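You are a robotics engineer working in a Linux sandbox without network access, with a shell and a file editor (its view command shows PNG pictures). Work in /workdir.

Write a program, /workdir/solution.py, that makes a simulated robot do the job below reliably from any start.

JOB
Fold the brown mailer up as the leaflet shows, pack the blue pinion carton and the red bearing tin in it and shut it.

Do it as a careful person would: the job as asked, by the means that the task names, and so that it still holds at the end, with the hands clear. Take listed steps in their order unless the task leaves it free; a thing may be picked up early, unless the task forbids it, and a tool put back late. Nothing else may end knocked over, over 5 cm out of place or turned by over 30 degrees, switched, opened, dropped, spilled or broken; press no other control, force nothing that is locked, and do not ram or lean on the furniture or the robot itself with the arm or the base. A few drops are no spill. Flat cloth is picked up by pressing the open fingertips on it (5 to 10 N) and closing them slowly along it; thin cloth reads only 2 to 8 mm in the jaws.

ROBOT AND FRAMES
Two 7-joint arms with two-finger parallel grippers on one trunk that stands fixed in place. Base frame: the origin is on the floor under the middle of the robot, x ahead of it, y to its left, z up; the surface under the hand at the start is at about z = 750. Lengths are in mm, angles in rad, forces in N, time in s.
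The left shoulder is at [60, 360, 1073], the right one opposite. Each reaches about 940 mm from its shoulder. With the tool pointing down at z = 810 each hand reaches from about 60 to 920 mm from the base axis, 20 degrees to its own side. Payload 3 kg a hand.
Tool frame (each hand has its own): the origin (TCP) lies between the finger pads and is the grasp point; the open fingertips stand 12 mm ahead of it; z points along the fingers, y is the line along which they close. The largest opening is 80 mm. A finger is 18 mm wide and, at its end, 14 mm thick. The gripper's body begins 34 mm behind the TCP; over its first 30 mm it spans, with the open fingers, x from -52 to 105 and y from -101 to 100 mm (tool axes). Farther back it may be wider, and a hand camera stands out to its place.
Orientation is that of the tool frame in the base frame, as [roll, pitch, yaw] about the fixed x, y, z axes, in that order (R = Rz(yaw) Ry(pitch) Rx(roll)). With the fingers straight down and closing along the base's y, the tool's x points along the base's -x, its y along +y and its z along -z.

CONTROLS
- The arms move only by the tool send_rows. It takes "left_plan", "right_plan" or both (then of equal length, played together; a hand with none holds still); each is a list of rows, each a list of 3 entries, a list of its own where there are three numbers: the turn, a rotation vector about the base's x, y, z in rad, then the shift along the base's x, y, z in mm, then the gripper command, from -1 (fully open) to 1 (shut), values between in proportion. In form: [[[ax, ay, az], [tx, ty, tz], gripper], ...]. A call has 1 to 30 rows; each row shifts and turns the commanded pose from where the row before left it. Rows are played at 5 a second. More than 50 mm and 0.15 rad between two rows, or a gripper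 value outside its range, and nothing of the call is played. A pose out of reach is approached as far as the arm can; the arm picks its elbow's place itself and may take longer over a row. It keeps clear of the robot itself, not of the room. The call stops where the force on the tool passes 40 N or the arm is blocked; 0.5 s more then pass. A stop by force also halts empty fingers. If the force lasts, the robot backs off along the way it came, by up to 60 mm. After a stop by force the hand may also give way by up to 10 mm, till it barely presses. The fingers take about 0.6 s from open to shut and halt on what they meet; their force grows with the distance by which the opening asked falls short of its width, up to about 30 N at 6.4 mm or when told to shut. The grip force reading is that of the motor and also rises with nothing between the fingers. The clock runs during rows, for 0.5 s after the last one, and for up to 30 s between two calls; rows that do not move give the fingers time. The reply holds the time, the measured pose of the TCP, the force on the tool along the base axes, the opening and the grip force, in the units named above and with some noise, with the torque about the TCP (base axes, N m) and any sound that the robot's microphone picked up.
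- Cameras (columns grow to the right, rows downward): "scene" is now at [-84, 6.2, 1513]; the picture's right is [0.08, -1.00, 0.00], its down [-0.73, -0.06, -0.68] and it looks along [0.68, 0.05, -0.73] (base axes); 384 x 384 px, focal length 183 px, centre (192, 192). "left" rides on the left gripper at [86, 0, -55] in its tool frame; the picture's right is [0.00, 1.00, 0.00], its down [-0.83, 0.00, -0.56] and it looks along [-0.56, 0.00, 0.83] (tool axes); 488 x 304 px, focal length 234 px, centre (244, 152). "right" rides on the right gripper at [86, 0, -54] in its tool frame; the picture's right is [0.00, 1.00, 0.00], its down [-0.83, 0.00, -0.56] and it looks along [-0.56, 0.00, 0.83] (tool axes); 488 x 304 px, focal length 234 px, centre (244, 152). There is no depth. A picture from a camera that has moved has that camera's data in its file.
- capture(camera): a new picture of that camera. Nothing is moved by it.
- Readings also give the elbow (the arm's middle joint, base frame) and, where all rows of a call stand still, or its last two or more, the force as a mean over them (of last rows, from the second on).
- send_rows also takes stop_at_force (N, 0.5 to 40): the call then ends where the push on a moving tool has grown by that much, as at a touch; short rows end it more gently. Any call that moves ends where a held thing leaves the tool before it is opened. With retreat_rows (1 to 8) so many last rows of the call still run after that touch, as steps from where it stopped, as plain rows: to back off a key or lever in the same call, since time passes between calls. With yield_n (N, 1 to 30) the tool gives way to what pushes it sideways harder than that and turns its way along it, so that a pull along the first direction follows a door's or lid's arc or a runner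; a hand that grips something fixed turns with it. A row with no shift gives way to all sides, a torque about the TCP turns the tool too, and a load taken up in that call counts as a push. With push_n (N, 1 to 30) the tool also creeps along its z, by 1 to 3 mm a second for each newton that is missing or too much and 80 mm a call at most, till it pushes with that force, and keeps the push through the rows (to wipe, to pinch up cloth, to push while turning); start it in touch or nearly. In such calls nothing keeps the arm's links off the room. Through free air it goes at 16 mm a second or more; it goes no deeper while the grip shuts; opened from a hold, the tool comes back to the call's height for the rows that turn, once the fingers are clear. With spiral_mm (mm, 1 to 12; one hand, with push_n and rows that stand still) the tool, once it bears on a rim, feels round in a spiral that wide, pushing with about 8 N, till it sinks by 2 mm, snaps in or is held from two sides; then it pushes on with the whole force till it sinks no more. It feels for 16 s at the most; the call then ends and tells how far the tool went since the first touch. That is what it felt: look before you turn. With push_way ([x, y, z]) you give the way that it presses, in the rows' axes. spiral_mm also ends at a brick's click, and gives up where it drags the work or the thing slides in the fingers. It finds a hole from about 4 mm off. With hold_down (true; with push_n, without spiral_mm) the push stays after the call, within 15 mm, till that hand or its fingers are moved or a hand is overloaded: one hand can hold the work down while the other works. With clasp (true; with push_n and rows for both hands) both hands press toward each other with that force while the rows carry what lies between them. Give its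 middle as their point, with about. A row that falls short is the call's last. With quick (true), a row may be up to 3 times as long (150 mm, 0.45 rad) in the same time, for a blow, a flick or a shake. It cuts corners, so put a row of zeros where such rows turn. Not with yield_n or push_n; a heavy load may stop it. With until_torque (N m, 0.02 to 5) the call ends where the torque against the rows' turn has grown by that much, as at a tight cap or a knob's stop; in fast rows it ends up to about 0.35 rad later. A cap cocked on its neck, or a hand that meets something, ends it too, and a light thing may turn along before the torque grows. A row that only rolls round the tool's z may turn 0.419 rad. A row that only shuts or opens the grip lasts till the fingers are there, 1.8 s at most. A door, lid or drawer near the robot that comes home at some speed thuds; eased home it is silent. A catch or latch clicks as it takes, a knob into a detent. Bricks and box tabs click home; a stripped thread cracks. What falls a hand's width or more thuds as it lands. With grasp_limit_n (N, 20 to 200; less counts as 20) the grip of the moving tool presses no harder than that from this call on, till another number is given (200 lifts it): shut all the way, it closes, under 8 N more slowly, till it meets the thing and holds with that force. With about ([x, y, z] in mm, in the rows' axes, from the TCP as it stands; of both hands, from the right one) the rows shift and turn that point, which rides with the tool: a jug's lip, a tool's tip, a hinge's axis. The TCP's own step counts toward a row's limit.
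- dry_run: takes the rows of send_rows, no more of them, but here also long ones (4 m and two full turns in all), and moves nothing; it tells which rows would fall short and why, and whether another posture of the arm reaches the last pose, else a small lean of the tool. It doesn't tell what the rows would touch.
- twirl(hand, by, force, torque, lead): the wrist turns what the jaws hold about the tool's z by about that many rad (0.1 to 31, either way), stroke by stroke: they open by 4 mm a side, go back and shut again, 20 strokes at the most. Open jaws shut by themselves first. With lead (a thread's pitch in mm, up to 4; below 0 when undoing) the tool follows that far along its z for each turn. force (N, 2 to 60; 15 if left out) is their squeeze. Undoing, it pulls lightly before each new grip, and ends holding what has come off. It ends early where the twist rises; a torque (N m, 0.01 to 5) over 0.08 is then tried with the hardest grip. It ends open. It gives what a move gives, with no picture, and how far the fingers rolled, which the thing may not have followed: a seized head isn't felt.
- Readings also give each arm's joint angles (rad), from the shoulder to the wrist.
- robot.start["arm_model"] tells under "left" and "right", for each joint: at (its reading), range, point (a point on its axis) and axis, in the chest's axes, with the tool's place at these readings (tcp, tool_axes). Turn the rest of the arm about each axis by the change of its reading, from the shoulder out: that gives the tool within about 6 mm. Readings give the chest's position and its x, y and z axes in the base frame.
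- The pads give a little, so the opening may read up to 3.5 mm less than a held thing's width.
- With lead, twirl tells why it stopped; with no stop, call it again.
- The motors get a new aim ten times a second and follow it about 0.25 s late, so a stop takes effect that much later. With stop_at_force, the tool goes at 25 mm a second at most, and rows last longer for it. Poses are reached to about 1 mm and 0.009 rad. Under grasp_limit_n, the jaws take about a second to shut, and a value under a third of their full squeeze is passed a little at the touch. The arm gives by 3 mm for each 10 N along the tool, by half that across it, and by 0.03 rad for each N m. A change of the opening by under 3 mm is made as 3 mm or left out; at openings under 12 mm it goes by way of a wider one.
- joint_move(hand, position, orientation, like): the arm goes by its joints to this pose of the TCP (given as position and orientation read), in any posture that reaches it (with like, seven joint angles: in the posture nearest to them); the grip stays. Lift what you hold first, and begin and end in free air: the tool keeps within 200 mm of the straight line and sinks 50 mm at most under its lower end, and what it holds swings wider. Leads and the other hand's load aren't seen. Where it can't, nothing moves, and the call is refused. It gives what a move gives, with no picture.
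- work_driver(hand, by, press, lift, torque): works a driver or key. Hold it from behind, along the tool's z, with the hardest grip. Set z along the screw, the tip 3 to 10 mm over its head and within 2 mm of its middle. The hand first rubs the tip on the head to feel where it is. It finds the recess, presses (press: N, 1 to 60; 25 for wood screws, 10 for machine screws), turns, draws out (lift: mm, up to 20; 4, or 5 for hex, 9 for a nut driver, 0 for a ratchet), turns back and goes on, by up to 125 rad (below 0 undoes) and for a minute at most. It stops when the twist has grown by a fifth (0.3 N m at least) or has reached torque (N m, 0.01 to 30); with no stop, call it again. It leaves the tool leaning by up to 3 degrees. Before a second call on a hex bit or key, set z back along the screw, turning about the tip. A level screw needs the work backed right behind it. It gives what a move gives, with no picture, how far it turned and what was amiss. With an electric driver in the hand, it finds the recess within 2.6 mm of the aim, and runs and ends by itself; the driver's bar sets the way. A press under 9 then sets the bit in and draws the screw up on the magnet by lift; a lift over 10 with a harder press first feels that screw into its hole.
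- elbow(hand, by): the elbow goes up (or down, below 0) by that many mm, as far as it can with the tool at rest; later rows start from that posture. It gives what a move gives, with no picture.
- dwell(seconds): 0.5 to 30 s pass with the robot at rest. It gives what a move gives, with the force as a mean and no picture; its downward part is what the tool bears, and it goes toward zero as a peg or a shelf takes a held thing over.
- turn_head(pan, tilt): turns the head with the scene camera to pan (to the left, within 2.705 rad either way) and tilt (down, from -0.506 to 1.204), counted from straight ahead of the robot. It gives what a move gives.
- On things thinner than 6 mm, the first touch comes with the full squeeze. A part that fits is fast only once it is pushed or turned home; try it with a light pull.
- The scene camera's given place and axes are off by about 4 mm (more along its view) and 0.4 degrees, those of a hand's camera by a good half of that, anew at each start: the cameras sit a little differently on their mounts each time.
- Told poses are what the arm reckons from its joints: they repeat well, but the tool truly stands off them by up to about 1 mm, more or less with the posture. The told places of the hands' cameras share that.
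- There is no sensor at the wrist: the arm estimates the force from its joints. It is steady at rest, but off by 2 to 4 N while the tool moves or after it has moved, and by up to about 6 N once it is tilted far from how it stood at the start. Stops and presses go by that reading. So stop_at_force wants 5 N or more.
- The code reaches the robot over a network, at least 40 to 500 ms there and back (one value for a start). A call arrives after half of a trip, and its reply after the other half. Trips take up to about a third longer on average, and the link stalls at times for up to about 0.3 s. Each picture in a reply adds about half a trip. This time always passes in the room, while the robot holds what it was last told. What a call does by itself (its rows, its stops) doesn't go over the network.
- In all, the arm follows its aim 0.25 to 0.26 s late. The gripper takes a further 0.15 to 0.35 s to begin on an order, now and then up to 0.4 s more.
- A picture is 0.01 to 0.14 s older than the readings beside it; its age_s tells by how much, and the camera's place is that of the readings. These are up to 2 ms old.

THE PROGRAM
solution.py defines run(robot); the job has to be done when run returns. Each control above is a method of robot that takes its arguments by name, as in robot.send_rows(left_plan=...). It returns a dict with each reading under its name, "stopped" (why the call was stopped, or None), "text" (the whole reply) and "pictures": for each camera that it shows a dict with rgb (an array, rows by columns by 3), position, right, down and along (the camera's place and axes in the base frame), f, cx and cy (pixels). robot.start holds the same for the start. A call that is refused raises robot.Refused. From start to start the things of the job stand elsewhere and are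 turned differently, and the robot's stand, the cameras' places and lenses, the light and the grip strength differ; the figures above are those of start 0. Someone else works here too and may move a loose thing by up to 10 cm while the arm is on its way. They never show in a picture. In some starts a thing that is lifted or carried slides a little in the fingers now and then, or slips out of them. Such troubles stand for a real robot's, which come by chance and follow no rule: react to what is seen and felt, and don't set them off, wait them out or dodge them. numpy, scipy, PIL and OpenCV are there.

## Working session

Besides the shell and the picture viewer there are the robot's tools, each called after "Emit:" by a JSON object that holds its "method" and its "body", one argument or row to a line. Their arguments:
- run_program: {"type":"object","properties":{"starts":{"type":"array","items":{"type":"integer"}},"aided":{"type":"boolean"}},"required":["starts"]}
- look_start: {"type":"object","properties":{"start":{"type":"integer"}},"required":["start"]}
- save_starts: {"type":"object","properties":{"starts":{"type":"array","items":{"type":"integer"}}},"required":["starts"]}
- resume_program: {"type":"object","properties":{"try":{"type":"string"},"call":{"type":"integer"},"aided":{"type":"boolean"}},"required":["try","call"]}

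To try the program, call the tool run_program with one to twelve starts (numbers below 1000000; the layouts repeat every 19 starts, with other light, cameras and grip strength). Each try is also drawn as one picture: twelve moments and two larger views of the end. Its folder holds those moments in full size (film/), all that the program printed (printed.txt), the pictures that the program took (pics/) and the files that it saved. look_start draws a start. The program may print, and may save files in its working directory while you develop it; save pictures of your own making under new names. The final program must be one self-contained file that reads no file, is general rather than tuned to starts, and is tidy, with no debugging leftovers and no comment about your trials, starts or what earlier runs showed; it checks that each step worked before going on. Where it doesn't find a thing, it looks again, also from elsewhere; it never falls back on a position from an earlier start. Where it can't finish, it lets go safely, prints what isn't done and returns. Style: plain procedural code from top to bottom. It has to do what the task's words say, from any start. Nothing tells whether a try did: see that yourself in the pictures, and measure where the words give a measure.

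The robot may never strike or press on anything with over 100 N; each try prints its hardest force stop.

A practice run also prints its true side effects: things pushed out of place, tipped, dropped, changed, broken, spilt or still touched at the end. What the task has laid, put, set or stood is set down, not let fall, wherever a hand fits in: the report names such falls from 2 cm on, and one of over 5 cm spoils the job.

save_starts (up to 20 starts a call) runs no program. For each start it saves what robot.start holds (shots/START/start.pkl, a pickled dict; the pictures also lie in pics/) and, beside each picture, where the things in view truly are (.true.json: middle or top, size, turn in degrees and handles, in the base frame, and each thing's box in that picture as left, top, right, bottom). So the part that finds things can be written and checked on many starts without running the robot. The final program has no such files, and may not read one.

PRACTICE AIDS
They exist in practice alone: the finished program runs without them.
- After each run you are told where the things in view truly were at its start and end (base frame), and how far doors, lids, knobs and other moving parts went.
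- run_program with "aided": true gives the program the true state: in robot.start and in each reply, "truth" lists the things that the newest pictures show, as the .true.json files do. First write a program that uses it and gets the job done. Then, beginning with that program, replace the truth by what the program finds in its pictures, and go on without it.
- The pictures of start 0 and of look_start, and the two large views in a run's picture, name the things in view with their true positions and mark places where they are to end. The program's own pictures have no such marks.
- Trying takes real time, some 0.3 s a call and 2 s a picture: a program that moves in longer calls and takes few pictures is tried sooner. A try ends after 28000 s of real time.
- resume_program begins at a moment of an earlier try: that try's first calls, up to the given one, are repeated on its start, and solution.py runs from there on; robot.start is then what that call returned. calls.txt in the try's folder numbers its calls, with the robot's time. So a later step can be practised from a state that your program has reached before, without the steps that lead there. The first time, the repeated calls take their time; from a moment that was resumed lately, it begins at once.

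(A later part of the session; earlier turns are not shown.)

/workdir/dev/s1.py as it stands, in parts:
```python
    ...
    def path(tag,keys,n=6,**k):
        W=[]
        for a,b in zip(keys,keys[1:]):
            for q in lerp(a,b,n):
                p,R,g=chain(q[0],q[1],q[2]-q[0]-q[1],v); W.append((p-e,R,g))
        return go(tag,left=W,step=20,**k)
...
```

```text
truly, at the end (base frame, mm): brown mailer left wall top middle [496.0, 129.0, 812.0], turned to 91.5 degrees (shut 90.0, open 0.0); brown mailer right wall top middle [505.0, -31.0, 812.0], turned to 91.8 degrees (shut 90.0, open 0.0); brown mailer left outer wall middle [496.0, 132.0, 782.0], turned to 89.6 degrees (shut 90.0, open 0.0); brown mailer right outer wall middle [505.0, -35.0, 782.0], turned to 89.6 degrees (shut 90.0, open 0.0); brown mailer left lid wing middle [498.0, 119.0, 788.0], turned to 94.9 degrees (shut 90.0, open 0.0); brown mailer right lid wing middle [506.0, -21.0, 788.0], turned to 94.6 degrees (shut 90.0, open 0.0); brown mailer left inner wall middle [497.0, 125.0, 783.0], turned to 87.9 degrees (shut 90.0, open 0.0); brown mailer right inner wall middle [505.0, -27.0, 783.0], turned to 87.5 degrees (shut 90.0, open 0.0); brown mailer lid middle [501.0, 49.0, 810.0], turned to 91.5 degrees (shut 90.0, open 0.0); brown mailer back wall middle [552.0, 52.0, 782.0], turned to 91.1 degrees (shut 90.0, open 0.0); brown mailer front wall middle [449.0, 46.0, 782.0], turned to 89.2 degrees (shut 90.0, open 0.0); instruction sheet middle [485.0, -350.0, 750.0], its own corners [[373.0, -287.0, 750.0], [388.0, -435.0, 750.0], [597.0, -413.0, 750.0], [582.0, -266.0, 750.0]], 100% lying open; yellow club t-shirt middle [611.0, 512.0, 802.0], its own corners (two of the hem, then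 the upper outer ends) [[731.0, 533.0, 805.0], [728.0, 468.0, 800.0], [641.0, 441.0, 801.0], [645.0, 584.0, 803.0]], the middle of its top edge [736.0, 512.0, 799.0], 27% lying open; folded yellow club t-shirt middle [629.0, 511.0, 760.0], turned -91.0 degrees
truly, parts that move: brown mailer right wall top turns from 90 (shut) to 0 (open) degrees: -0 at the start, -0 to 94.1 on the way, 91.8 at the end; brown mailer right inner wall turns from 90 (shut) to 0 (open) degrees: -0 at the start, -0 to 154.3 on the way, 87.5 at the end; brown mailer right outer wall turns from 90 (shut) to 0 (open) degrees: -0 at the start, -0.1 to 90.5 on the way, 89.6 at the end; brown mailer left inner wall turns from 90 (shut) to 0 (open) degrees: -0 at the start, -0 to 154.3 on the way, 87.9 at the end; brown mailer right back ear turns from 90 (shut) to 0 (open) degrees: 0 at the start, 0 to 154.6 on the way, 89.4 at the end; brown mailer left wall top turns from 90 (shut) to 0 (open) degrees: -0 at the start, -0 to 94.2 on the way, 91.5 at the end; brown mailer right front ear turns from 90 (shut) to 0 (open) degrees: -0 at the start, -0 to 153.5 on the way, 89.4 at the end; brown mailer left front ear turns from 90 (shut) to 0 (open) degrees: -0 at the start, -0 to 151.9 on the way, 89.4 at the end
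The mailer is folded, packed and shut.

start 1042: the program ran to its end; ended at 918 s after 470 calls; force stops 2, the hardest at 40 N; side effects: none; picture: runs/067_start1042/film.png
truly, at the start (base frame, mm): brown mailer middle [558.0, -18.0, 751.0], turned -102.0 degrees; blue pinion carton middle [628.0, 243.0, 759.0], turned 1.0 degrees; brown mailer inside top [562.0, -19.0, 753.0], turned -102.0 degrees; red bearing tin middle [671.0, -253.0, 758.0], turned -74.0 degrees; brown mailer left front ear middle [501.0, 99.0, 751.0], turned to -0.0 degrees (shut 90.0, open 0.0); brown mailer left inner wall middle [596.0, 158.0, 751.0], turned to -0.0 degrees (shut 90.0, open 0.0); brown mailer left wall top middle [589.0, 126.0, 751.0], turned to -0.0 degrees (shut 90.0, open 0.0); brown mailer left outer wall middle [582.0, 93.0, 751.0], turned to -0.0 degrees (shut 90.0, open 0.0); brown mailer right lid wing middle [696.0, -145.0, 751.0], turned to 0.0 degrees (shut 90.0, open 0.0); brown mailer right back ear middle [615.0, -136.0, 751.0], turned to 0.0 degrees (shut 90.0, open 0.0); brown mailer right inner wall middle [519.0, -195.0, 751.0], turned to -0.0 degrees (shut 90.0, open 0.0); brown mailer right wall top middle [526.0, -163.0, 751.0], turned to -0.0 degrees (shut 90.0, open 0.0); brown mailer front wall middle [478.0, -1.0, 751.0], turned to 0.0 degrees (shut 90.0, open 0.0); brown mailer right outer wall middle [533.0, -130.0, 751.0], turned to -0.0 degrees (shut 90.0, open 0.0); brown mailer left back ear middle [658.0, 65.0, 751.0], turned to 0.0 degrees (shut 90.0, open 0.0); yellow club t-shirt middle [611.0, 412.0, 802.0], its own corners (two of the hem, then the upper outer ends) [[731.0, 433.0, 805.0], [728.0, 368.0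, 800.0], [641.0, 341.0, 801.0], [645.0, 484.0, 803.0]], the middle of its top edge [736.0, 412.0, 799.0], 27% lying open
truly, at the end (base frame, mm): brown mailer left wall top middle [502.0, 34.0, 812.0], turned to 91.8 degrees (shut 90.0, open 0.0); brown mailer right wall top middle [505.0, -127.0, 812.0], turned to 92.2 degrees (shut 90.0, open 0.0); brown mailer left outer wall middle [502.0, 37.0, 782.0], turned to 89.5 degrees (shut 90.0, open 0.0); brown mailer right outer wall middle [505.0, -130.0, 782.0], turned to 89.6 degrees (shut 90.0, open 0.0); brown mailer right lid wing middle [506.0, -118.0, 788.0], turned to 91.9 degrees (shut 90.0, open 0.0); brown mailer left lid wing middle [503.0, 25.0, 788.0], turned to 92.5 degrees (shut 90.0, open 0.0); brown mailer left inner wall middle [502.0, 30.0, 783.0], turned to 87.5 degrees (shut 90.0, open 0.0); brown mailer right inner wall middle [505.0, -123.0, 783.0], turned to 87.1 degrees (shut 90.0, open 0.0); brown mailer lid middle [504.0, -46.0, 810.0], turned to 91.5 degrees (shut 90.0, open 0.0); brown mailer back wall middle [554.0, -45.0, 782.0], turned to 91.1 degrees (shut 90.0, open 0.0); brown mailer front wall middle [452.0, -47.0, 782.0], turned to 89.3 degrees (shut 90.0, open 0.0); instruction sheet middle [485.0, -450.0, 750.0], its own corners [[373.0, -387.0, 750.0], [388.0, -535.0, 750.0], [597.0, -513.0, 750.0], [582.0, -366.0, 750.0]], 100% lying open; yellow club t-shirt middle [611.0, 412.0, 802.0], its own corners (two of the hem, then the upper outer ends) [[731.0, 433.0, 805.0], [728.0, 368.0, 800.0], [641.0, 341.0, 801.0], [645.0, 484.0, 803.0]], the middle of its top edge [736.0, 412.0, 799.0], 27% lying open; folded yellow club t-shirt middle [629.0, 411.0, 760.0], turned -91.0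 degrees
truly, parts that move: brown mailer left front ear turns from 90 (shut) to 0 (open) degrees: -0 at the start, -0 to 152.2 on the way, 89.4 at the end; brown mailer left inner wall turns from 90 (shut) to 0 (open) degrees: -0 at the start, -0 to 154.3 on the way, 87.5 at the end; brown mailer left wall top turns from 90 (shut) to 0 (open) degrees: -0 at the start, -0 to 94.2 on the way, 91.8 at the end; brown mailer left outer wall turns from 90 (shut) to 0 (open) degrees: -0 at the start, -0.2 to 90.5 on the way, 89.5 at the end; brown mailer right lid wing turns from 90 (shut) to 0 (open) degrees: 0 at the start, -5.6 to 161 on the way, 91.9 at the end; brown mailer right back ear turns from 90 (shut) to 0 (open) degrees: 0 at the start, 0 to 155.5 on the way, 89.5 at the end; brown mailer right inner wall turns from 90 (shut) to 0 (open) degrees: -0 at the start, -0 to 154.3 on the way, 87.1 at the end; brown mailer right wall top turns from 90 (shut) to 0 (open) degrees: -0 at the start, -0.1 to 94.2 on the way, 92.2 at the end
The mailer is folded, packed and shut.

start 1043: the program ran to its end; ended at 829 s after 486 calls; force stops 4, the hardest at 42 N; side effects: none; picture: runs/067_start1043/film.png
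truly, at the start (base frame, mm): brown mailer middle [412.0, -20.0, 751.0], turned -104.0 degrees; blue pinion carton middle [569.0, 203.0, 759.0], turned 21.0 degrees; brown mailer inside top [416.0, -21.0, 753.0], turned -104.0 degrees; red bearing tin middle [556.0, -254.0, 758.0], turned -90.0 degrees; brown mailer right lid wing middle [547.0, -151.0, 751.0], turned to 0.0 degrees (shut 90.0, open 0.0); brown mailer right back ear middle [465.0, -139.0, 751.0], turned to 0.0 degrees (shut 90.0, open 0.0); brown mailer tuck flap middle [644.0, -78.0, 751.0], turned to -0.0 degrees (shut 90.0, open 0.0); brown mailer lid middle [569.0, -59.0, 751.0], turned to -0.0 degrees (shut 90.0, open 0.0); brown mailer right inner wall middle [368.0, -195.0, 751.0], turned to -0.0 degrees (shut 90.0, open 0.0); brown mailer right outer wall middle [384.0, -130.0, 751.0], turned to -0.0 degrees (shut 90.0, open 0.0); brown mailer back wall middle [492.0, -40.0, 751.0], turned to -0.0 degrees (shut 90.0, open 0.0); brown mailer left lid wing middle [592.0, 32.0, 751.0], turned to 0.0 degrees (shut 90.0, open 0.0); brown mailer left back ear middle [515.0, 60.0, 751.0], turned to 0.0 degrees (shut 90.0, open 0.0); mailer leaflet middle [870.0, 68.0, 883.0], turned -81.0 degrees; instruction sheet middle [385.0, -450.0, 750.0], its own corners [[273.0, -387.0, 750.0], [288.0, -535.0, 750.0], [497.0, -513.0, 750.0], [482.0, -366.0, 750.0]], 100% lying open; brown mailer left inner wall middle [456.0, 156.0, 751.0], turned to -0.0 degrees (shut 90.0, open 0.0)
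truly, at the end (base frame, mm): brown mailer right wall top middle [474.0, -145.0, 812.0], turned to 92.1 degrees (shut 90.0, open 0.0); brown mailer left wall top middle [468.0, 15.0, 812.0], turned to 91.4 degrees (shut 90.0, open 0.0); brown mailer right outer wall middle [474.0, -149.0, 782.0], turned to 89.6 degrees (shut 90.0, open 0.0); brown mailer right lid wing middle [475.0, -137.0, 788.0], turned to 90.9 degrees (shut 90.0, open 0.0); brown mailer left outer wall middle [468.0, 18.0, 782.0], turned to 89.5 degrees (shut 90.0, open 0.0); brown mailer left lid wing middle [470.0, 6.0, 788.0], turned to 91.9 degrees (shut 90.0, open 0.0); brown mailer right inner wall middle [474.0, -141.0, 783.0], turned to 87.2 degrees (shut 90.0, open 0.0); brown mailer left inner wall middle [468.0, 11.0, 783.0], turned to 87.9 degrees (shut 90.0, open 0.0); brown mailer lid middle [471.0, -65.0, 810.0], turned to 91.5 degrees (shut 90.0, open 0.0); brown mailer back wall middle [522.0, -63.0, 782.0], turned to 91.1 degrees (shut 90.0, open 0.0); brown mailer front wall middle [419.0, -67.0, 782.0], turned to 89.3 degrees (shut 90.0, open 0.0); instruction sheet middle [385.0, -450.0, 750.0], its own corners [[273.0, -387.0, 750.0], [288.0, -535.0, 750.0], [497.0, -513.0, 750.0], [482.0, -366.0, 750.0]], 100% lying open; yellow club t-shirt middle [511.0, 412.0, 802.0], its own corners (two of the hem, then the upper outer ends) [[631.0, 433.0, 805.0], [628.0, 368.0, 800.0], [541.0, 341.0, 801.0], [545.0, 484.0, 803.0]], the middle of its top edge [636.0, 412.0, 799.0], 27% lying open; folded yellow club t-shirt middle [529.0, 411.0, 760.0], turned -91.0 degrees; mailer leaflet middle [870.0, 68.0, 883.0], turned -81.0 degrees; parts scale middle [665.0, -550.0, 759.0],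 turned -90.0 degrees
truly, parts that move: brown mailer right lid wing turns from 90 (shut) to 0 (open) degrees: 0 at the start, -1.5 to 160.1 on the way, 90.9 at the end; brown mailer right back ear turns from 90 (shut) to 0 (open) degrees: 0 at the start, -0.1 to 156.2 on the way, 89.5 at the end; brown mailer tuck flap turns from 90 (shut) to 0 (open) degrees: -0 at the start, -5.2 to 115.3 on the way, 88.1 at the end; brown mailer lid turns from 90 (shut) to 0 (open) degrees: -0 at the start, -85.3 to 91.5 on the way, 91.5 at the end; brown mailer right inner wall turns from 90 (shut) to 0 (open) degrees: -0 at the start, -0 to 154.2 on the way, 87.2 at the end; brown mailer right outer wall turns from 90 (shut) to 0 (open) degrees: -0 at the start, -0 to 90.5 on the way, 89.6 at the end; brown mailer back wall turns from 90 (shut) to 0 (open) degrees: -0 at the start, -0 to 132.5 on the way, 91.1 at the end; brown mailer left lid wing turns from 90 (shut) to 0 (open) degrees: 0 at the start, -1.3 to 161.5 on the way, 91.9 at the end
The mailer is folded, packed and shut.

start 1044: the program ran to its end; ended at 815 s after 465 calls; force stops 0; side effects: none; picture: runs/067_start1044/film.png
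truly, at the start (base frame, mm): brown mailer middle [423.0, 59.0, 751.0], turned -79.0 degrees; blue pinion carton middle [590.0, 242.0, 759.0], turned 0.0 degrees; brown mailer inside top [427.0, 59.0, 753.0], turned -79.0 degrees; red bearing tin middle [617.0, -259.0, 758.0], turned -68.0 degrees; yellow club t-shirt middle [561.0, 412.0, 802.0], its own corners (two of the hem, then the upper outer ends) [[681.0, 433.0, 805.0], [678.0, 368.0, 800.0], [591.0, 342.0, 801.0], [595.0, 484.0, 803.0]], the middle of its top edge [686.0, 412.0, 799.0], 27% lying open; folded yellow club t-shirt middle [579.0, 411.0, 760.0], turned -91.0 degrees; brown mailer left inner wall middle [390.0, 236.0, 751.0], turned to -0.0 degrees (shut 90.0, open 0.0); brown mailer left back ear middle [484.0, 174.0, 751.0], turned to 0.0 degrees (shut 90.0, open 0.0); brown mailer left lid wing middle [566.0, 181.0, 751.0], turned to 0.0 degrees (shut 90.0, open 0.0); brown mailer left wall top middle [396.0, 204.0, 751.0], turned to -0.0 degrees (shut 90.0, open 0.0); brown mailer left outer wall middle [402.0, 171.0, 751.0], turned to -0.0 degrees (shut 90.0, open 0.0); brown mailer right lid wing middle [600.0, -4.0, 751.0], turned to 0.0 degrees (shut 90.0, open 0.0); brown mailer right back ear middle [521.0, -27.0, 751.0], turned to 0.0 degrees (shut 90.0, open 0.0); brown mailer right inner wall middle [457.0, -119.0, 751.0], turned to -0.0 degrees (shut 90.0, open 0.0); brown mailer lid middle [583.0, 89.0, 751.0], turned to -0.0 degrees (shut 90.0, open 0.0); brown mailer back wall middle [504.0, 74.0, 751.0], turned to -0.0 degrees (shut 90.0, open 0.0)
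truly, at the end (base frame, mm): brown mailer left wall top middle [470.0, 29.0, 812.0], turned to 91.9 degrees (shut 90.0, open 0.0); brown mailer right wall top middle [473.0, -131.0, 812.0], turned to 91.4 degrees (shut 90.0, open 0.0); brown mailer left outer wall middle [470.0, 32.0, 782.0], turned to 89.6 degrees (shut 90.0, open 0.0); brown mailer left lid wing middle [472.0, 20.0, 788.0], turned to 92.9 degrees (shut 90.0, open 0.0); brown mailer right outer wall middle [473.0, -135.0, 782.0], turned to 89.5 degrees (shut 90.0, open 0.0); brown mailer right lid wing middle [474.0, -122.0, 788.0], turned to 92.3 degrees (shut 90.0, open 0.0); brown mailer left inner wall middle [470.0, 25.0, 783.0], turned to 87.5 degrees (shut 90.0, open 0.0); brown mailer right inner wall middle [473.0, -128.0, 783.0], turned to 88.0 degrees (shut 90.0, open 0.0); brown mailer lid middle [472.0, -51.0, 810.0], turned to 91.5 degrees (shut 90.0, open 0.0); brown mailer back wall middle [523.0, -50.0, 782.0], turned to 91.1 degrees (shut 90.0, open 0.0); brown mailer front wall middle [420.0, -52.0, 782.0], turned to 89.3 degrees (shut 90.0, open 0.0); instruction sheet middle [435.0, -450.0, 750.0], its own corners [[323.0, -387.0, 750.0], [338.0, -535.0, 750.0], [547.0, -513.0, 750.0], [532.0, -365.0, 750.0]], 100% lying open; yellow club t-shirt middle [561.0, 412.0, 802.0], its own corners (two of the hem, then the upper outer ends) [[681.0, 433.0, 805.0], [678.0, 368.0, 800.0], [591.0, 342.0, 801.0], [595.0, 484.0, 803.0]], the middle of its top edge [686.0, 412.0, 799.0], 27% lying open; folded yellow club t-shirt middle [579.0, 411.0, 760.0], turned -91.0 degrees; parts scale middle [715.0, -550.0, 759.0], turned -90.0 degrees
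truly, parts that move: brown mailer left inner wall turns from 90 (shut) to 0 (open) degrees: -0 at the start, -0 to 154.3 on the way, 87.5 at the end; brown mailer left back ear turns from 90 (shut) to 0 (open) degrees: 0 at the start, 0 to 158.8 on the way, 89.4 at the end; brown mailer left lid wing turns from 90 (shut) to 0 (open) degrees: 0 at the start, -1.5 to 162.6 on the way, 92.9 at the end; brown mailer left wall top turns from 90 (shut) to 0 (open) degrees: -0 at the start, -0 to 94.1 on the way, 91.9 at the end; brown mailer left outer wall turns from 90 (shut) to 0 (open) degrees: -0 at the start, -0 to 90.5 on the way, 89.6 at the end; brown mailer right lid wing turns from 90 (shut) to 0 (open) degrees: 0 at the start, -6.2 to 163 on the way, 92.3 at the end; brown mailer right back ear turns from 90 (shut) to 0 (open) degrees: 0 at the start, 0 to 155.4 on the way, 89.4 at the end; brown mailer right inner wall turns from 90 (shut) to 0 (open) degrees: -0 at the start, -0 to 154.3 on the way, 88 at the end
The mailer is folded, packed and shut.

start 1045: the program ran to its end; ended at 886 s after 472 calls; force stops 0; side effects: none; picture: runs/067_start1045/film.png
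truly, at the start (base frame, mm): brown mailer middle [379.0, -49.0, 751.0], turned -110.0 degrees; blue pinion carton middle [514.0, 220.0, 759.0], turned 17.0 degrees; brown mailer inside top [383.0, -50.0, 753.0], turned -110.0 degrees; red bearing tin middle [555.0, -276.0, 758.0], turned -87.0 degrees; brown mailer left inner wall middle [441.0, 121.0, 751.0], turned to -0.0 degrees (shut 90.0, open 0.0); brown mailer left wall top middle [429.0, 90.0, 751.0], turned to -0.0 degrees (shut 90.0, open 0.0); brown mailer left back ear middle [490.0, 20.0, 751.0], turned to 0.0 degrees (shut 90.0, open 0.0); brown mailer right lid wing middle [499.0, -193.0, 751.0], turned to 0.0 degrees (shut 90.0, open 0.0); brown mailer left outer wall middle [418.0, 58.0, 751.0], turned to -0.0 degrees (shut 90.0, open 0.0); brown mailer left lid wing middle [564.0, -16.0, 751.0], turned to 0.0 degrees (shut 90.0, open 0.0); brown mailer tuck flap middle [604.0, -130.0, 751.0], turned to -0.0 degrees (shut 90.0, open 0.0); brown mailer right back ear middle [420.0, -173.0, 751.0], turned to 0.0 degrees (shut 90.0, open 0.0); brown mailer lid middle [532.0, -104.0, 751.0], turned to -0.0 degrees (shut 90.0, open 0.0); instruction sheet middle [385.0, -450.0, 750.0], its own corners [[273.0, -387.0, 750.0], [288.0, -535.0, 750.0], [497.0, -513.0, 750.0], [482.0, -365.0, 750.0]], 100% lying open; brown mailer left front ear middle [338.0, 75.0, 751.0], turned to -0.0 degrees (shut 90.0, open 0.0); yellow club t-shirt middle [511.0, 412.0, 802.0], its own corners (two of the hem, then the upper outer ends) [[631.0, 433.0, 805.0], [628.0, 368.0, 800.0], [541.0, 342.0, 801.0], [545.0, 484.0, 803.0]], the middle of its top edge [636.0, 412.0, 799.0], 27% lying open
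truly, at the end (base frame, mm): brown mailer right wall top middle [467.0, -143.0, 812.0], turned to 92.1 degrees (shut 90.0, open 0.0); brown mailer left wall top middle [464.0, 17.0, 812.0], turned to 91.5 degrees (shut 90.0, open 0.0); brown mailer right outer wall middle [467.0, -147.0, 782.0], turned to 89.6 degrees (shut 90.0, open 0.0); brown mailer right lid wing middle [469.0, -134.0, 788.0], turned to 93.4 degrees (shut 90.0, open 0.0); brown mailer left outer wall middle [464.0, 20.0, 782.0], turned to 89.6 degrees (shut 90.0, open 0.0); brown mailer left lid wing middle [466.0, 8.0, 788.0], turned to 90.9 degrees (shut 90.0, open 0.0); brown mailer right inner wall middle [467.0, -140.0, 783.0], turned to 87.2 degrees (shut 90.0, open 0.0); brown mailer left inner wall middle [465.0, 13.0, 783.0], turned to 87.8 degrees (shut 90.0, open 0.0); brown mailer lid middle [466.0, -63.0, 810.0], turned to 91.5 degrees (shut 90.0, open 0.0); brown mailer back wall middle [517.0, -62.0, 782.0], turned to 91.1 degrees (shut 90.0, open 0.0); brown mailer front wall middle [414.0, -64.0, 782.0], turned to 89.2 degrees (shut 90.0, open 0.0); instruction sheet middle [385.0, -450.0, 750.0], its own corners [[273.0, -387.0, 750.0], [288.0, -535.0, 750.0], [497.0, -513.0, 750.0], [482.0, -365.0, 750.0]], 100% lying open; yellow club t-shirt middle [511.0, 412.0, 802.0], its own corners (two of the hem, then the upper outer ends) [[631.0, 433.0, 805.0], [628.0, 368.0, 800.0], [541.0, 342.0, 801.0], [545.0, 484.0, 803.0]], the middle of its top edge [636.0, 412.0, 799.0], 27% lying open; folded yellow club t-shirt middle [529.0, 411.0, 760.0], turned -91.0 degrees; parts scale middle [665.0, -550.0, 759.0], turned -90.0 degrees
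truly, parts that move: brown mailer left inner wall turns from 90 (shut) to 0 (open) degrees: -0 at the start, -0 to 154.3 on the way, 87.8 at the end; brown mailer left wall top turns from 90 (shut) to 0 (open) degrees: -0 at the start, -0 to 94.1 on the way, 91.5 at the end; brown mailer left back ear turns from 90 (shut) to 0 (open) degrees: 0 at the start, 0 to 158.2 on the way, 89.4 at the end; brown mailer right lid wing turns from 90 (shut) to 0 (open) degrees: 0 at the start, -7.1 to 162.7 on the way, 93.4 at the end; brown mailer left outer wall turns from 90 (shut) to 0 (open) degrees: -0 at the start, -0 to 90.5 on the way, 89.6 at the end; brown mailer left lid wing turns from 90 (shut) to 0 (open) degrees: 0 at the start, -1.5 to 159.1 on the way, 90.9 at the end; brown mailer tuck flap turns from 90 (shut) to 0 (open) degrees: -0 at the start, -6.5 to 110.8 on the way, 88.1 at the end; brown mailer right back ear turns from 90 (shut) to 0 (open) degrees: 0 at the start, 0 to 155.7 on the way, 89.4 at the end
The mailer is folded, packed and shut.

start 1046: the program ran to its end; ended at 1015 s after 508 calls; force stops 2, the hardest at 40 N; side effects: none; picture: runs/067_start1046/film.png
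truly, at the start (base frame, mm): brown mailer middle [529.0, 61.0, 751.0], turned -96.0 degrees; blue pinion carton middle [690.0, 264.0, 759.0], turned 13.0 degrees; brown mailer inside top [533.0, 60.0, 753.0], turned -96.0 degrees; red bearing tin middle [605.0, -179.0, 758.0], turned -111.0 degrees; yellow club t-shirt middle [611.0, 462.0, 802.0], its own corners (two of the hem, then the upper outer ends) [[731.0, 483.0, 805.0], [728.0, 418.0, 800.0], [641.0, 392.0, 801.0], [645.0, 534.0, 803.0]], the middle of its top edge [736.0, 462.0, 799.0], 27% lying open; brown mailer left inner wall middle [550.0, 240.0, 751.0], turned to -0.0 degrees (shut 90.0, open 0.0); folded yellow club t-shirt middle [631.0, 469.0, 781.0], turned -89.0 degrees; brown mailer left wall top middle [546.0, 207.0, 751.0], turned to -0.0 degrees (shut 90.0, open 0.0); folded yellow club t-shirt middle [629.0, 461.0, 760.0], turned -91.0 degrees; brown mailer left outer wall middle [542.0, 174.0, 751.0], turned to -0.0 degrees (shut 90.0, open 0.0); brown mailer left back ear middle [621.0, 153.0, 751.0], turned to 0.0 degrees (shut 90.0, open 0.0); brown mailer left front ear middle [461.0, 171.0, 751.0], turned to -0.0 degrees (shut 90.0, open 0.0); brown mailer right inner wall middle [509.0, -119.0, 751.0], turned to -0.0 degrees (shut 90.0, open 0.0); brown mailer right wall top middle [513.0, -86.0, 751.0], turned to -0.0 degrees (shut 90.0, open 0.0); brown mailer left lid wing middle [702.0, 136.0, 751.0], turned to 0.0 degrees (shut 90.0, open 0.0); brown mailer right outer wall middle [517.0, -53.0, 751.0], turned to -0.0 degrees (shut 90.0, open 0.0)
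truly, at the end (base frame, mm): brown mailer right wall top middle [506.0, -75.0, 812.0], turned to 92.2 degrees (shut 90.0, open 0.0); brown mailer left wall top middle [500.0, 86.0, 812.0], turned to 91.7 degrees (shut 90.0, open 0.0); brown mailer right outer wall middle [506.0, -78.0, 782.0], turned to 89.6 degrees (shut 90.0, open 0.0); brown mailer right lid wing middle [507.0, -65.0, 788.0], turned to 93.8 degrees (shut 90.0, open 0.0); brown mailer left outer wall middle [500.0, 89.0, 782.0], turned to 89.6 degrees (shut 90.0, open 0.0); brown mailer left lid wing middle [502.0, 77.0, 788.0], turned to 91.9 degrees (shut 90.0, open 0.0); brown mailer right inner wall middle [506.0, -71.0, 783.0], turned to 87.1 degrees (shut 90.0, open 0.0); brown mailer left inner wall middle [500.0, 82.0, 783.0], turned to 87.6 degrees (shut 90.0, open 0.0); brown mailer lid middle [504.0, 5.0, 810.0], turned to 91.5 degrees (shut 90.0, open 0.0); brown mailer back wall middle [554.0, 7.0, 782.0], turned to 91.1 degrees (shut 90.0, open 0.0); brown mailer front wall middle [451.0, 4.0, 782.0], turned to 89.3 degrees (shut 90.0, open 0.0); instruction sheet middle [485.0, -400.0, 750.0], its own corners [[373.0, -337.0, 750.0], [388.0, -485.0, 750.0], [597.0, -463.0, 750.0], [582.0, -315.0, 750.0]], 100% lying open; yellow club t-shirt middle [611.0, 462.0, 802.0], its own corners (two of the hem, then the upper outer ends) [[731.0, 483.0, 805.0], [728.0, 418.0, 800.0], [641.0, 392.0, 801.0], [645.0, 534.0, 803.0]], the middle of its top edge [736.0, 462.0, 799.0], 27% lying open; folded yellow club t-shirt middle [629.0, 461.0, 760.0], turned -91.0 degrees
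truly, parts that move: brown mailer left inner wall turns from 90 (shut) to 0 (open) degrees: -0 at the start, -0 to 154.3 on the way, 87.6 at the end; brown mailer left wall top turns from 90 (shut) to 0 (open) degrees: -0 at the start, -0 to 94.1 on the way, 91.7 at the end; brown mailer left outer wall turns from 90 (shut) to 0 (open) degrees: -0 at the start, -0 to 90.5 on the way, 89.6 at the end; brown mailer left back ear turns from 90 (shut) to 0 (open) degrees: 0 at the start, 0 to 156.9 on the way, 89.4 at the end; brown mailer left front ear turns from 90 (shut) to 0 (open) degrees: -0 at the start, -0 to 153 on the way, 89.4 at the end; brown mailer right inner wall turns from 90 (shut) to 0 (open) degrees: -0 at the start, -0 to 154.3 on the way, 87.1 at the end; brown mailer right wall top turns from 90 (shut) to 0 (open) degrees: -0 at the start, -0 to 94.2 on the way, 92.2 at the end; brown mailer left lid wing turns from 90 (shut) to 0 (open) degrees: 0 at the start, -1.2 to 159.4 on the way, 91.9 at the end
Trouble: the blue pinion carton slipped out of the fingers and fell.
Trouble: the blue pinion carton slipped out of the fingers and fell.
The mailer is folded, packed and shut.

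start 1047: the program ran to its end; ended at 872 s after 507 calls; force stops 0; side effects: none; picture: runs/067_start1047/film.png
truly, at the start (base frame, mm): brown mailer middle [555.0, 49.0, 751.0], turned -86.0 degrees; blue pinion carton middle [656.0, 228.0, 759.0], turned -6.0 degrees; brown mailer inside top [559.0, 50.0, 753.0], turned -86.0 degrees; red bearing tin middle [680.0, -260.0, 758.0], turned -115.0 degrees; brown mailer left front ear middle [468.0, 146.0, 751.0], turned to -0.0 degrees (shut 90.0, open 0.0); brown mailer left inner wall middle [543.0, 230.0, 751.0], turned to -0.0 degrees (shut 90.0, open 0.0); brown mailer left wall top middle [545.0, 197.0, 751.0], turned to -0.0 degrees (shut 90.0, open 0.0); brown mailer left outer wall middle [547.0, 163.0, 751.0], turned to -0.0 degrees (shut 90.0, open 0.0); brown mailer left back ear middle [629.0, 157.0, 751.0], turned to 0.0 degrees (shut 90.0, open 0.0); brown mailer right inner wall middle [567.0, -131.0, 751.0], turned to -0.0 degrees (shut 90.0, open 0.0); brown mailer front wall middle [474.0, 44.0, 751.0], turned to 0.0 degrees (shut 90.0, open 0.0); brown mailer right wall top middle [565.0, -98.0, 751.0], turned to -0.0 degrees (shut 90.0, open 0.0); yellow club t-shirt middle [611.0, 412.0, 802.0], its own corners (two of the hem, then the upper outer ends) [[731.0, 433.0, 805.0], [728.0, 368.0, 800.0], [641.0, 341.0, 801.0], [645.0, 484.0, 803.0]], the middle of its top edge [736.0, 412.0, 799.0], 27% lying open; brown mailer right outer wall middle [563.0, -65.0, 751.0], turned to -0.0 degrees (shut 90.0, open 0.0); brown mailer right back ear middle [642.0, -48.0, 751.0], turned to 0.0 degrees (shut 90.0, open 0.0); brown mailer back wall middle [637.0, 55.0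, 751.0], turned to -0.0 degrees (shut 90.0, open 0.0)
truly, at the end (base frame, mm): brown mailer right wall top middle [508.0, -132.0, 812.0], turned to 91.9 degrees (shut 90.0, open 0.0); brown mailer left wall top middle [503.0, 28.0, 812.0], turned to 91.6 degrees (shut 90.0, open 0.0); brown mailer right outer wall middle [508.0, -135.0, 782.0], turned to 89.6 degrees (shut 90.0, open 0.0); brown mailer right lid wing middle [509.0, -123.0, 788.0], turned to 91.1 degrees (shut 90.0, open 0.0); brown mailer left lid wing middle [505.0, 20.0, 788.0], turned to 89.5 degrees (shut 90.0, open 0.0); brown mailer left outer wall middle [503.0, 32.0, 782.0], turned to 89.6 degrees (shut 90.0, open 0.0); brown mailer right inner wall middle [508.0, -128.0, 783.0], turned to 87.4 degrees (shut 90.0, open 0.0); brown mailer left inner wall middle [503.0, 24.0, 783.0], turned to 87.7 degrees (shut 90.0, open 0.0); brown mailer lid middle [506.0, -52.0, 810.0], turned to 91.5 degrees (shut 90.0, open 0.0); brown mailer back wall middle [557.0, -50.0, 782.0], turned to 91.1 degrees (shut 90.0, open 0.0); brown mailer front wall middle [454.0, -53.0, 782.0], turned to 89.3 degrees (shut 90.0, open 0.0); instruction sheet middle [485.0, -450.0, 750.0], its own corners [[373.0, -387.0, 750.0], [388.0, -535.0, 750.0], [597.0, -513.0, 750.0], [582.0, -366.0, 750.0]], 100% lying open; yellow club t-shirt middle [611.0, 412.0, 802.0], its own corners (two of the hem, then the upper outer ends) [[731.0, 433.0, 805.0], [728.0, 368.0, 800.0], [641.0, 341.0, 801.0], [645.0, 484.0, 803.0]], the middle of its top edge [736.0, 412.0, 799.0], 27% lying open; folded yellow club t-shirt middle [629.0, 411.0, 760.0], turned -91.0 degrees
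truly, parts that move: brown mailer left front ear turns from 90 (shut) to 0 (open) degrees: -0 at the start, -0 to 151.1 on the way, 89.4 at the end; brown mailer left inner wall turns from 90 (shut) to 0 (open) degrees: -0 at the start, -0 to 154.3 on the way, 87.7 at the end; brown mailer left wall top turns from 90 (shut) to 0 (open) degrees: -0 at the start, -0 to 94.1 on the way, 91.6 at the end; brown mailer left outer wall turns from 90 (shut) to 0 (open) degrees: -0 at the start, -0.1 to 90.5 on the way, 89.6 at the end; brown mailer left back ear turns from 90 (shut) to 0 (open) degrees: 0 at the start, 0 to 158.9 on the way, 89.5 at the end; brown mailer right inner wall turns from 90 (shut) to 0 (open) degrees: -0 at the start, -0 to 154.3 on the way, 87.4 at the end; brown mailer front wall turns from 90 (shut) to 0 (open) degrees: 0 at the start, 0 to 129.8 on the way, 89.3 at the end; brown mailer right wall top turns from 90 (shut) to 0 (open) degrees: -0 at the start, -1.5 to 94.1 on the way, 91.9 at the end
The mailer is folded, packed and shut.

start 1048: the program ran to its end; ended at 845 s after 476 calls; force stops 1, the hardest at 40 N; side effects: none; picture: runs/067_start1048/film.png
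truly, at the start (base frame, mm): brown mailer middle [437.0, 77.0, 751.0], turned -95.0 degrees; blue pinion carton middle [540.0, 242.0, 759.0], turned 0.0 degrees; brown mailer inside top [440.0, 77.0, 753.0], turned -95.0 degrees; red bearing tin middle [576.0, -269.0, 758.0], turned -84.0 degrees; yellow club t-shirt middle [511.0, 412.0, 802.0], its own corners (two of the hem, then the upper outer ends) [[631.0, 433.0, 805.0], [628.0, 368.0, 800.0], [541.0, 341.0, 801.0], [545.0, 484.0, 803.0]], the middle of its top edge [636.0, 412.0, 799.0], 27% lying open; brown mailer left inner wall middle [453.0, 257.0, 751.0], turned to -0.0 degrees (shut 90.0, open 0.0); brown mailer left wall top middle [450.0, 224.0, 751.0], turned to -0.0 degrees (shut 90.0, open 0.0); brown mailer left outer wall middle [447.0, 191.0, 751.0], turned to -0.0 degrees (shut 90.0, open 0.0); folded yellow club t-shirt middle [529.0, 411.0, 760.0], turned -91.0 degrees; brown mailer left back ear middle [526.0, 172.0, 751.0], turned to 0.0 degrees (shut 90.0, open 0.0); brown mailer left front ear middle [365.0, 186.0, 751.0], turned to -0.0 degrees (shut 90.0, open 0.0); brown mailer left lid wing middle [607.0, 157.0, 751.0], turned to 0.0 degrees (shut 90.0, open 0.0); brown mailer right inner wall middle [421.0, -103.0, 751.0], turned to -0.0 degrees (shut 90.0, open 0.0); brown mailer right wall top middle [423.0, -70.0, 751.0], turned to -0.0 degrees (shut 90.0, open 0.0); brown mailer back wall middle [518.0, 70.0, 751.0], turned to -0.0 degrees (shut 90.0, open 0.0); brown mailer front wall middle [355.0, 84.0, 751.0], turned to 0.0 degrees (shut 90.0, open 0.0)
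truly, at the end (base frame, mm): brown mailer right wall top middle [474.0, -133.0, 812.0], turned to 91.7 degrees (shut 90.0, open 0.0); brown mailer left wall top middle [471.0, 27.0, 812.0], turned to 92.0 degrees (shut 90.0, open 0.0); brown mailer right outer wall middle [474.0, -137.0, 782.0], turned to 89.6 degrees (shut 90.0, open 0.0); brown mailer left outer wall middle [471.0, 30.0, 782.0], turned to 89.6 degrees (shut 90.0, open 0.0); brown mailer left lid wing middle [473.0, 18.0, 788.0], turned to 91.1 degrees (shut 90.0, open 0.0); brown mailer right lid wing middle [475.0, -123.0, 788.0], turned to 94.6 degrees (shut 90.0, open 0.0); brown mailer right inner wall middle [474.0, -130.0, 783.0], turned to 87.7 degrees (shut 90.0, open 0.0); brown mailer left inner wall middle [471.0, 23.0, 783.0], turned to 87.3 degrees (shut 90.0, open 0.0); brown mailer lid middle [473.0, -53.0, 810.0], turned to 91.5 degrees (shut 90.0, open 0.0); brown mailer back wall middle [523.0, -52.0, 782.0], turned to 91.1 degrees (shut 90.0, open 0.0); brown mailer front wall middle [421.0, -54.0, 782.0], turned to 89.3 degrees (shut 90.0, open 0.0); instruction sheet middle [385.0, -450.0, 750.0], its own corners [[273.0, -387.0, 750.0], [288.0, -535.0, 750.0], [497.0, -513.0, 750.0], [482.0, -366.0, 750.0]], 100% lying open; yellow club t-shirt middle [511.0, 412.0, 802.0], its own corners (two of the hem, then the upper outer ends) [[631.0, 433.0, 805.0], [628.0, 368.0, 800.0], [541.0, 341.0, 801.0], [545.0, 484.0, 803.0]], the middle of its top edge [636.0, 412.0, 799.0], 27% lying open; folded yellow club t-shirt middle [529.0, 411.0, 760.0], turned -91.0 degrees; mailer leaflet middle [851.0, 126.0, 883.0], turned -75.0 degrees; parts scale middle [665.0, -550.0, 759.0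], turned -90.0 degrees
truly, parts that move: brown mailer left inner wall turns from 90 (shut) to 0 (open) degrees: -0 at the start, -0 to 154.2 on the way, 87.3 at the end; brown mailer left wall top turns from 90 (shut) to 0 (open) degrees: -0 at the start, -0 to 94.2 on the way, 92 at the end; brown mailer left outer wall turns from 90 (shut) to 0 (open) degrees: -0 at the start, -0.1 to 90.5 on the way, 89.6 at the end; brown mailer left back ear turns from 90 (shut) to 0 (open) degrees: 0 at the start, 0 to 158.5 on the way, 89.5 at the end; brown mailer left front ear turns from 90 (shut) to 0 (open) degrees: -0 at the start, -0 to 151.4 on the way, 89.4 at the end; brown mailer left lid wing turns from 90 (shut) to 0 (open) degrees: 0 at the start, -1.4 to 159.3 on the way, 91.1 at the end; brown mailer right inner wall turns from 90 (shut) to 0 (open) degrees: -0 at the start, -0.1 to 154.3 on the way, 87.7 at the end; brown mailer right wall top turns from 90 (shut) to 0 (open) degrees: -0 at the start, -0.1 to 94.2 on the way, 91.7 at the end
The mailer is folded, packed and shut.
```

```bash
cd /workdir; cmp solution.py /tmp/final_d.py && cmp solution.py runs/067_start1048/solution.py && echo same; python3 dev/sheet.py 067; python3 - <<'E'
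import glob,os
from PIL import Image,ImageDraw
d='runs/067_start1046/pics/'
fs=sorted(glob.glob(d+'*_left.png'))
print([os.path.basename(f)[:3] for f in fs])
sel=[f for f in fs if 350<int(os.path.basename(f)[:3])<470][:20]
W=Image.new('RGB',(366*4,228*5))
for i,f in enumerate(sel):
    W.paste(Image.open(f).convert('RGB').resize((366,228)),(366*(i%4),228*(i//4))); ImageDraw.Draw(W).text((366*(i%4)+4,228*(i//4)+4),os.path.basename(f),fill='red')
W.save('m2.png')
E
```

```text
same
['000', '005', '009', '013', '030', '034', '040', '054', '069', '072', '077', '083', '086', '090', '093', '096', '102', '106', '112', '126', '140', '155', '173', '207', '212', '228', '230', '231', '243', '249', '263', '270', '381', '385', '388', '392', '394', '403', '406', '410', '412', '422', '425', '429', '431', '437', '443', '448', '450', '471', '475', '479', '516', '527', '535', '558']
```

View /workdir/m.png

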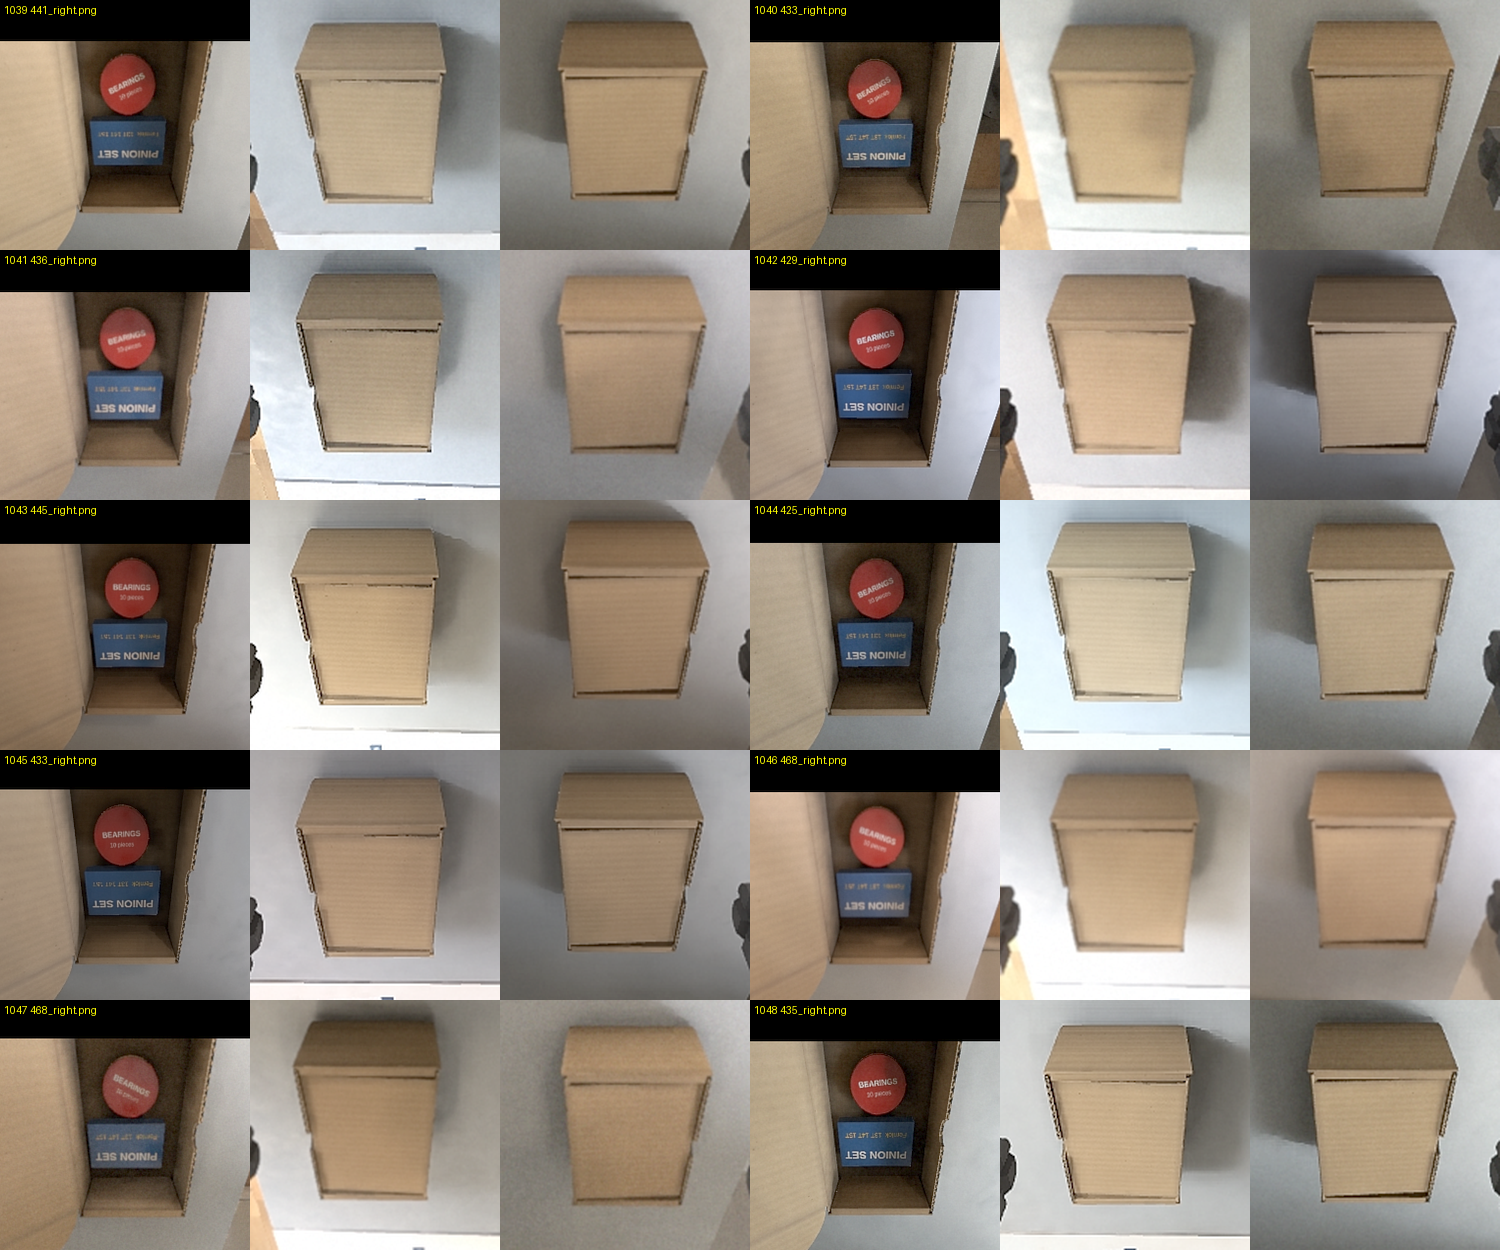

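View /workdir/m2.png

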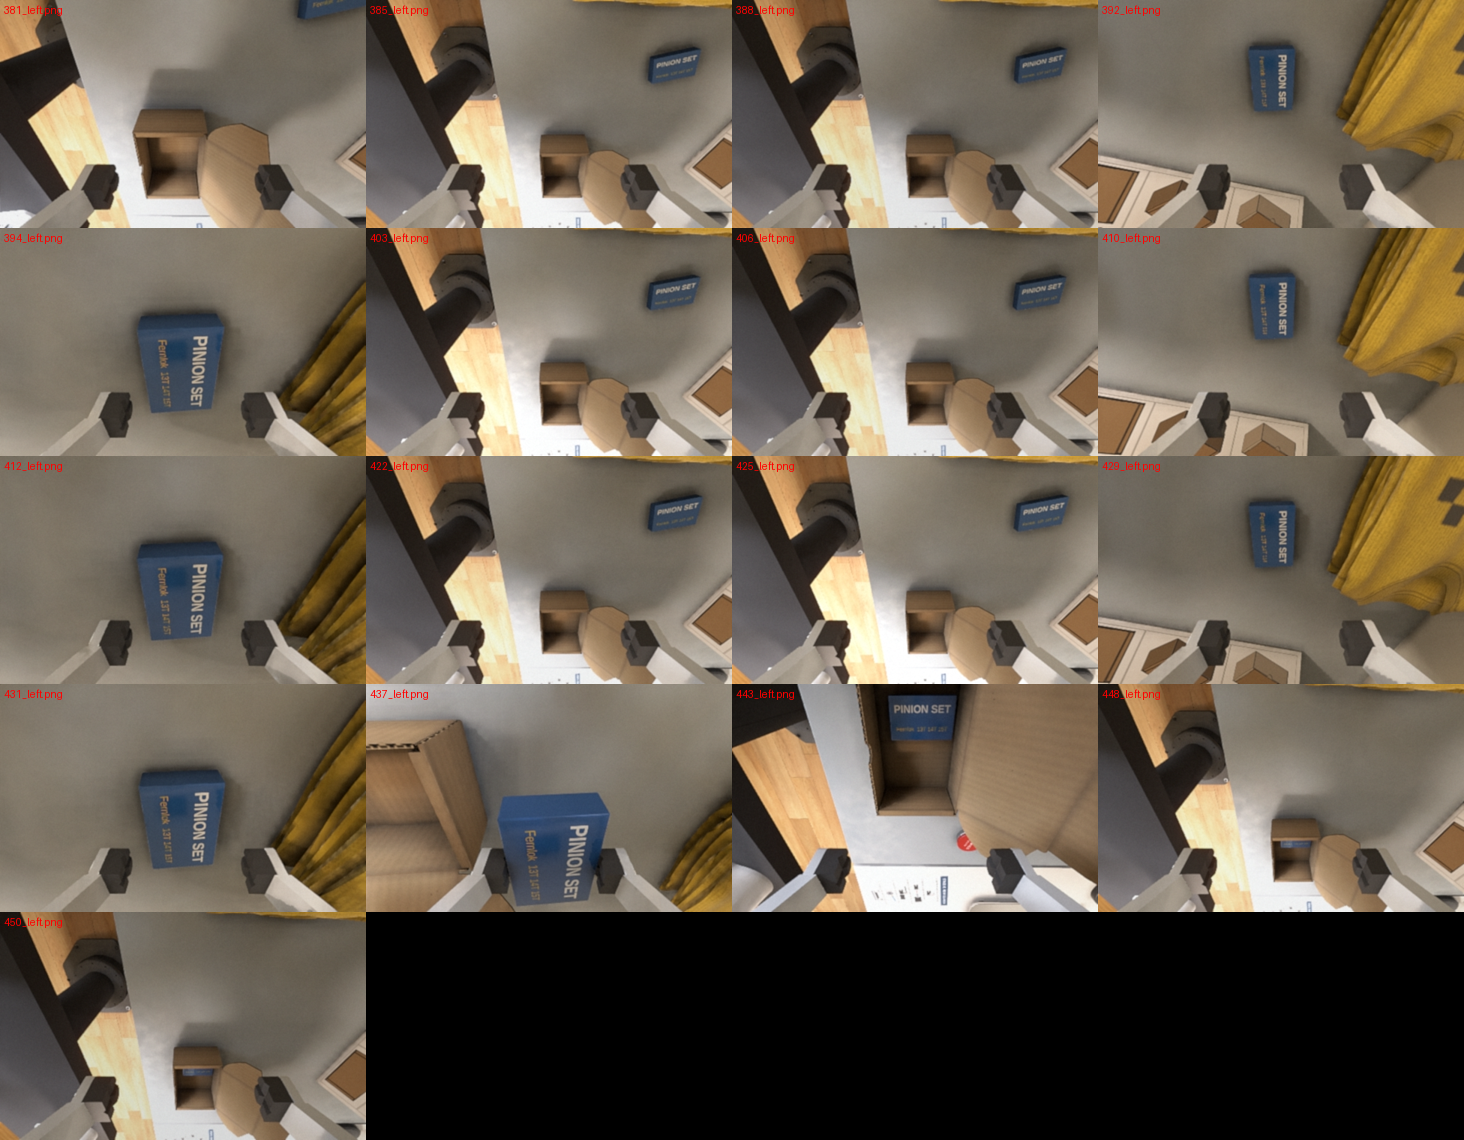

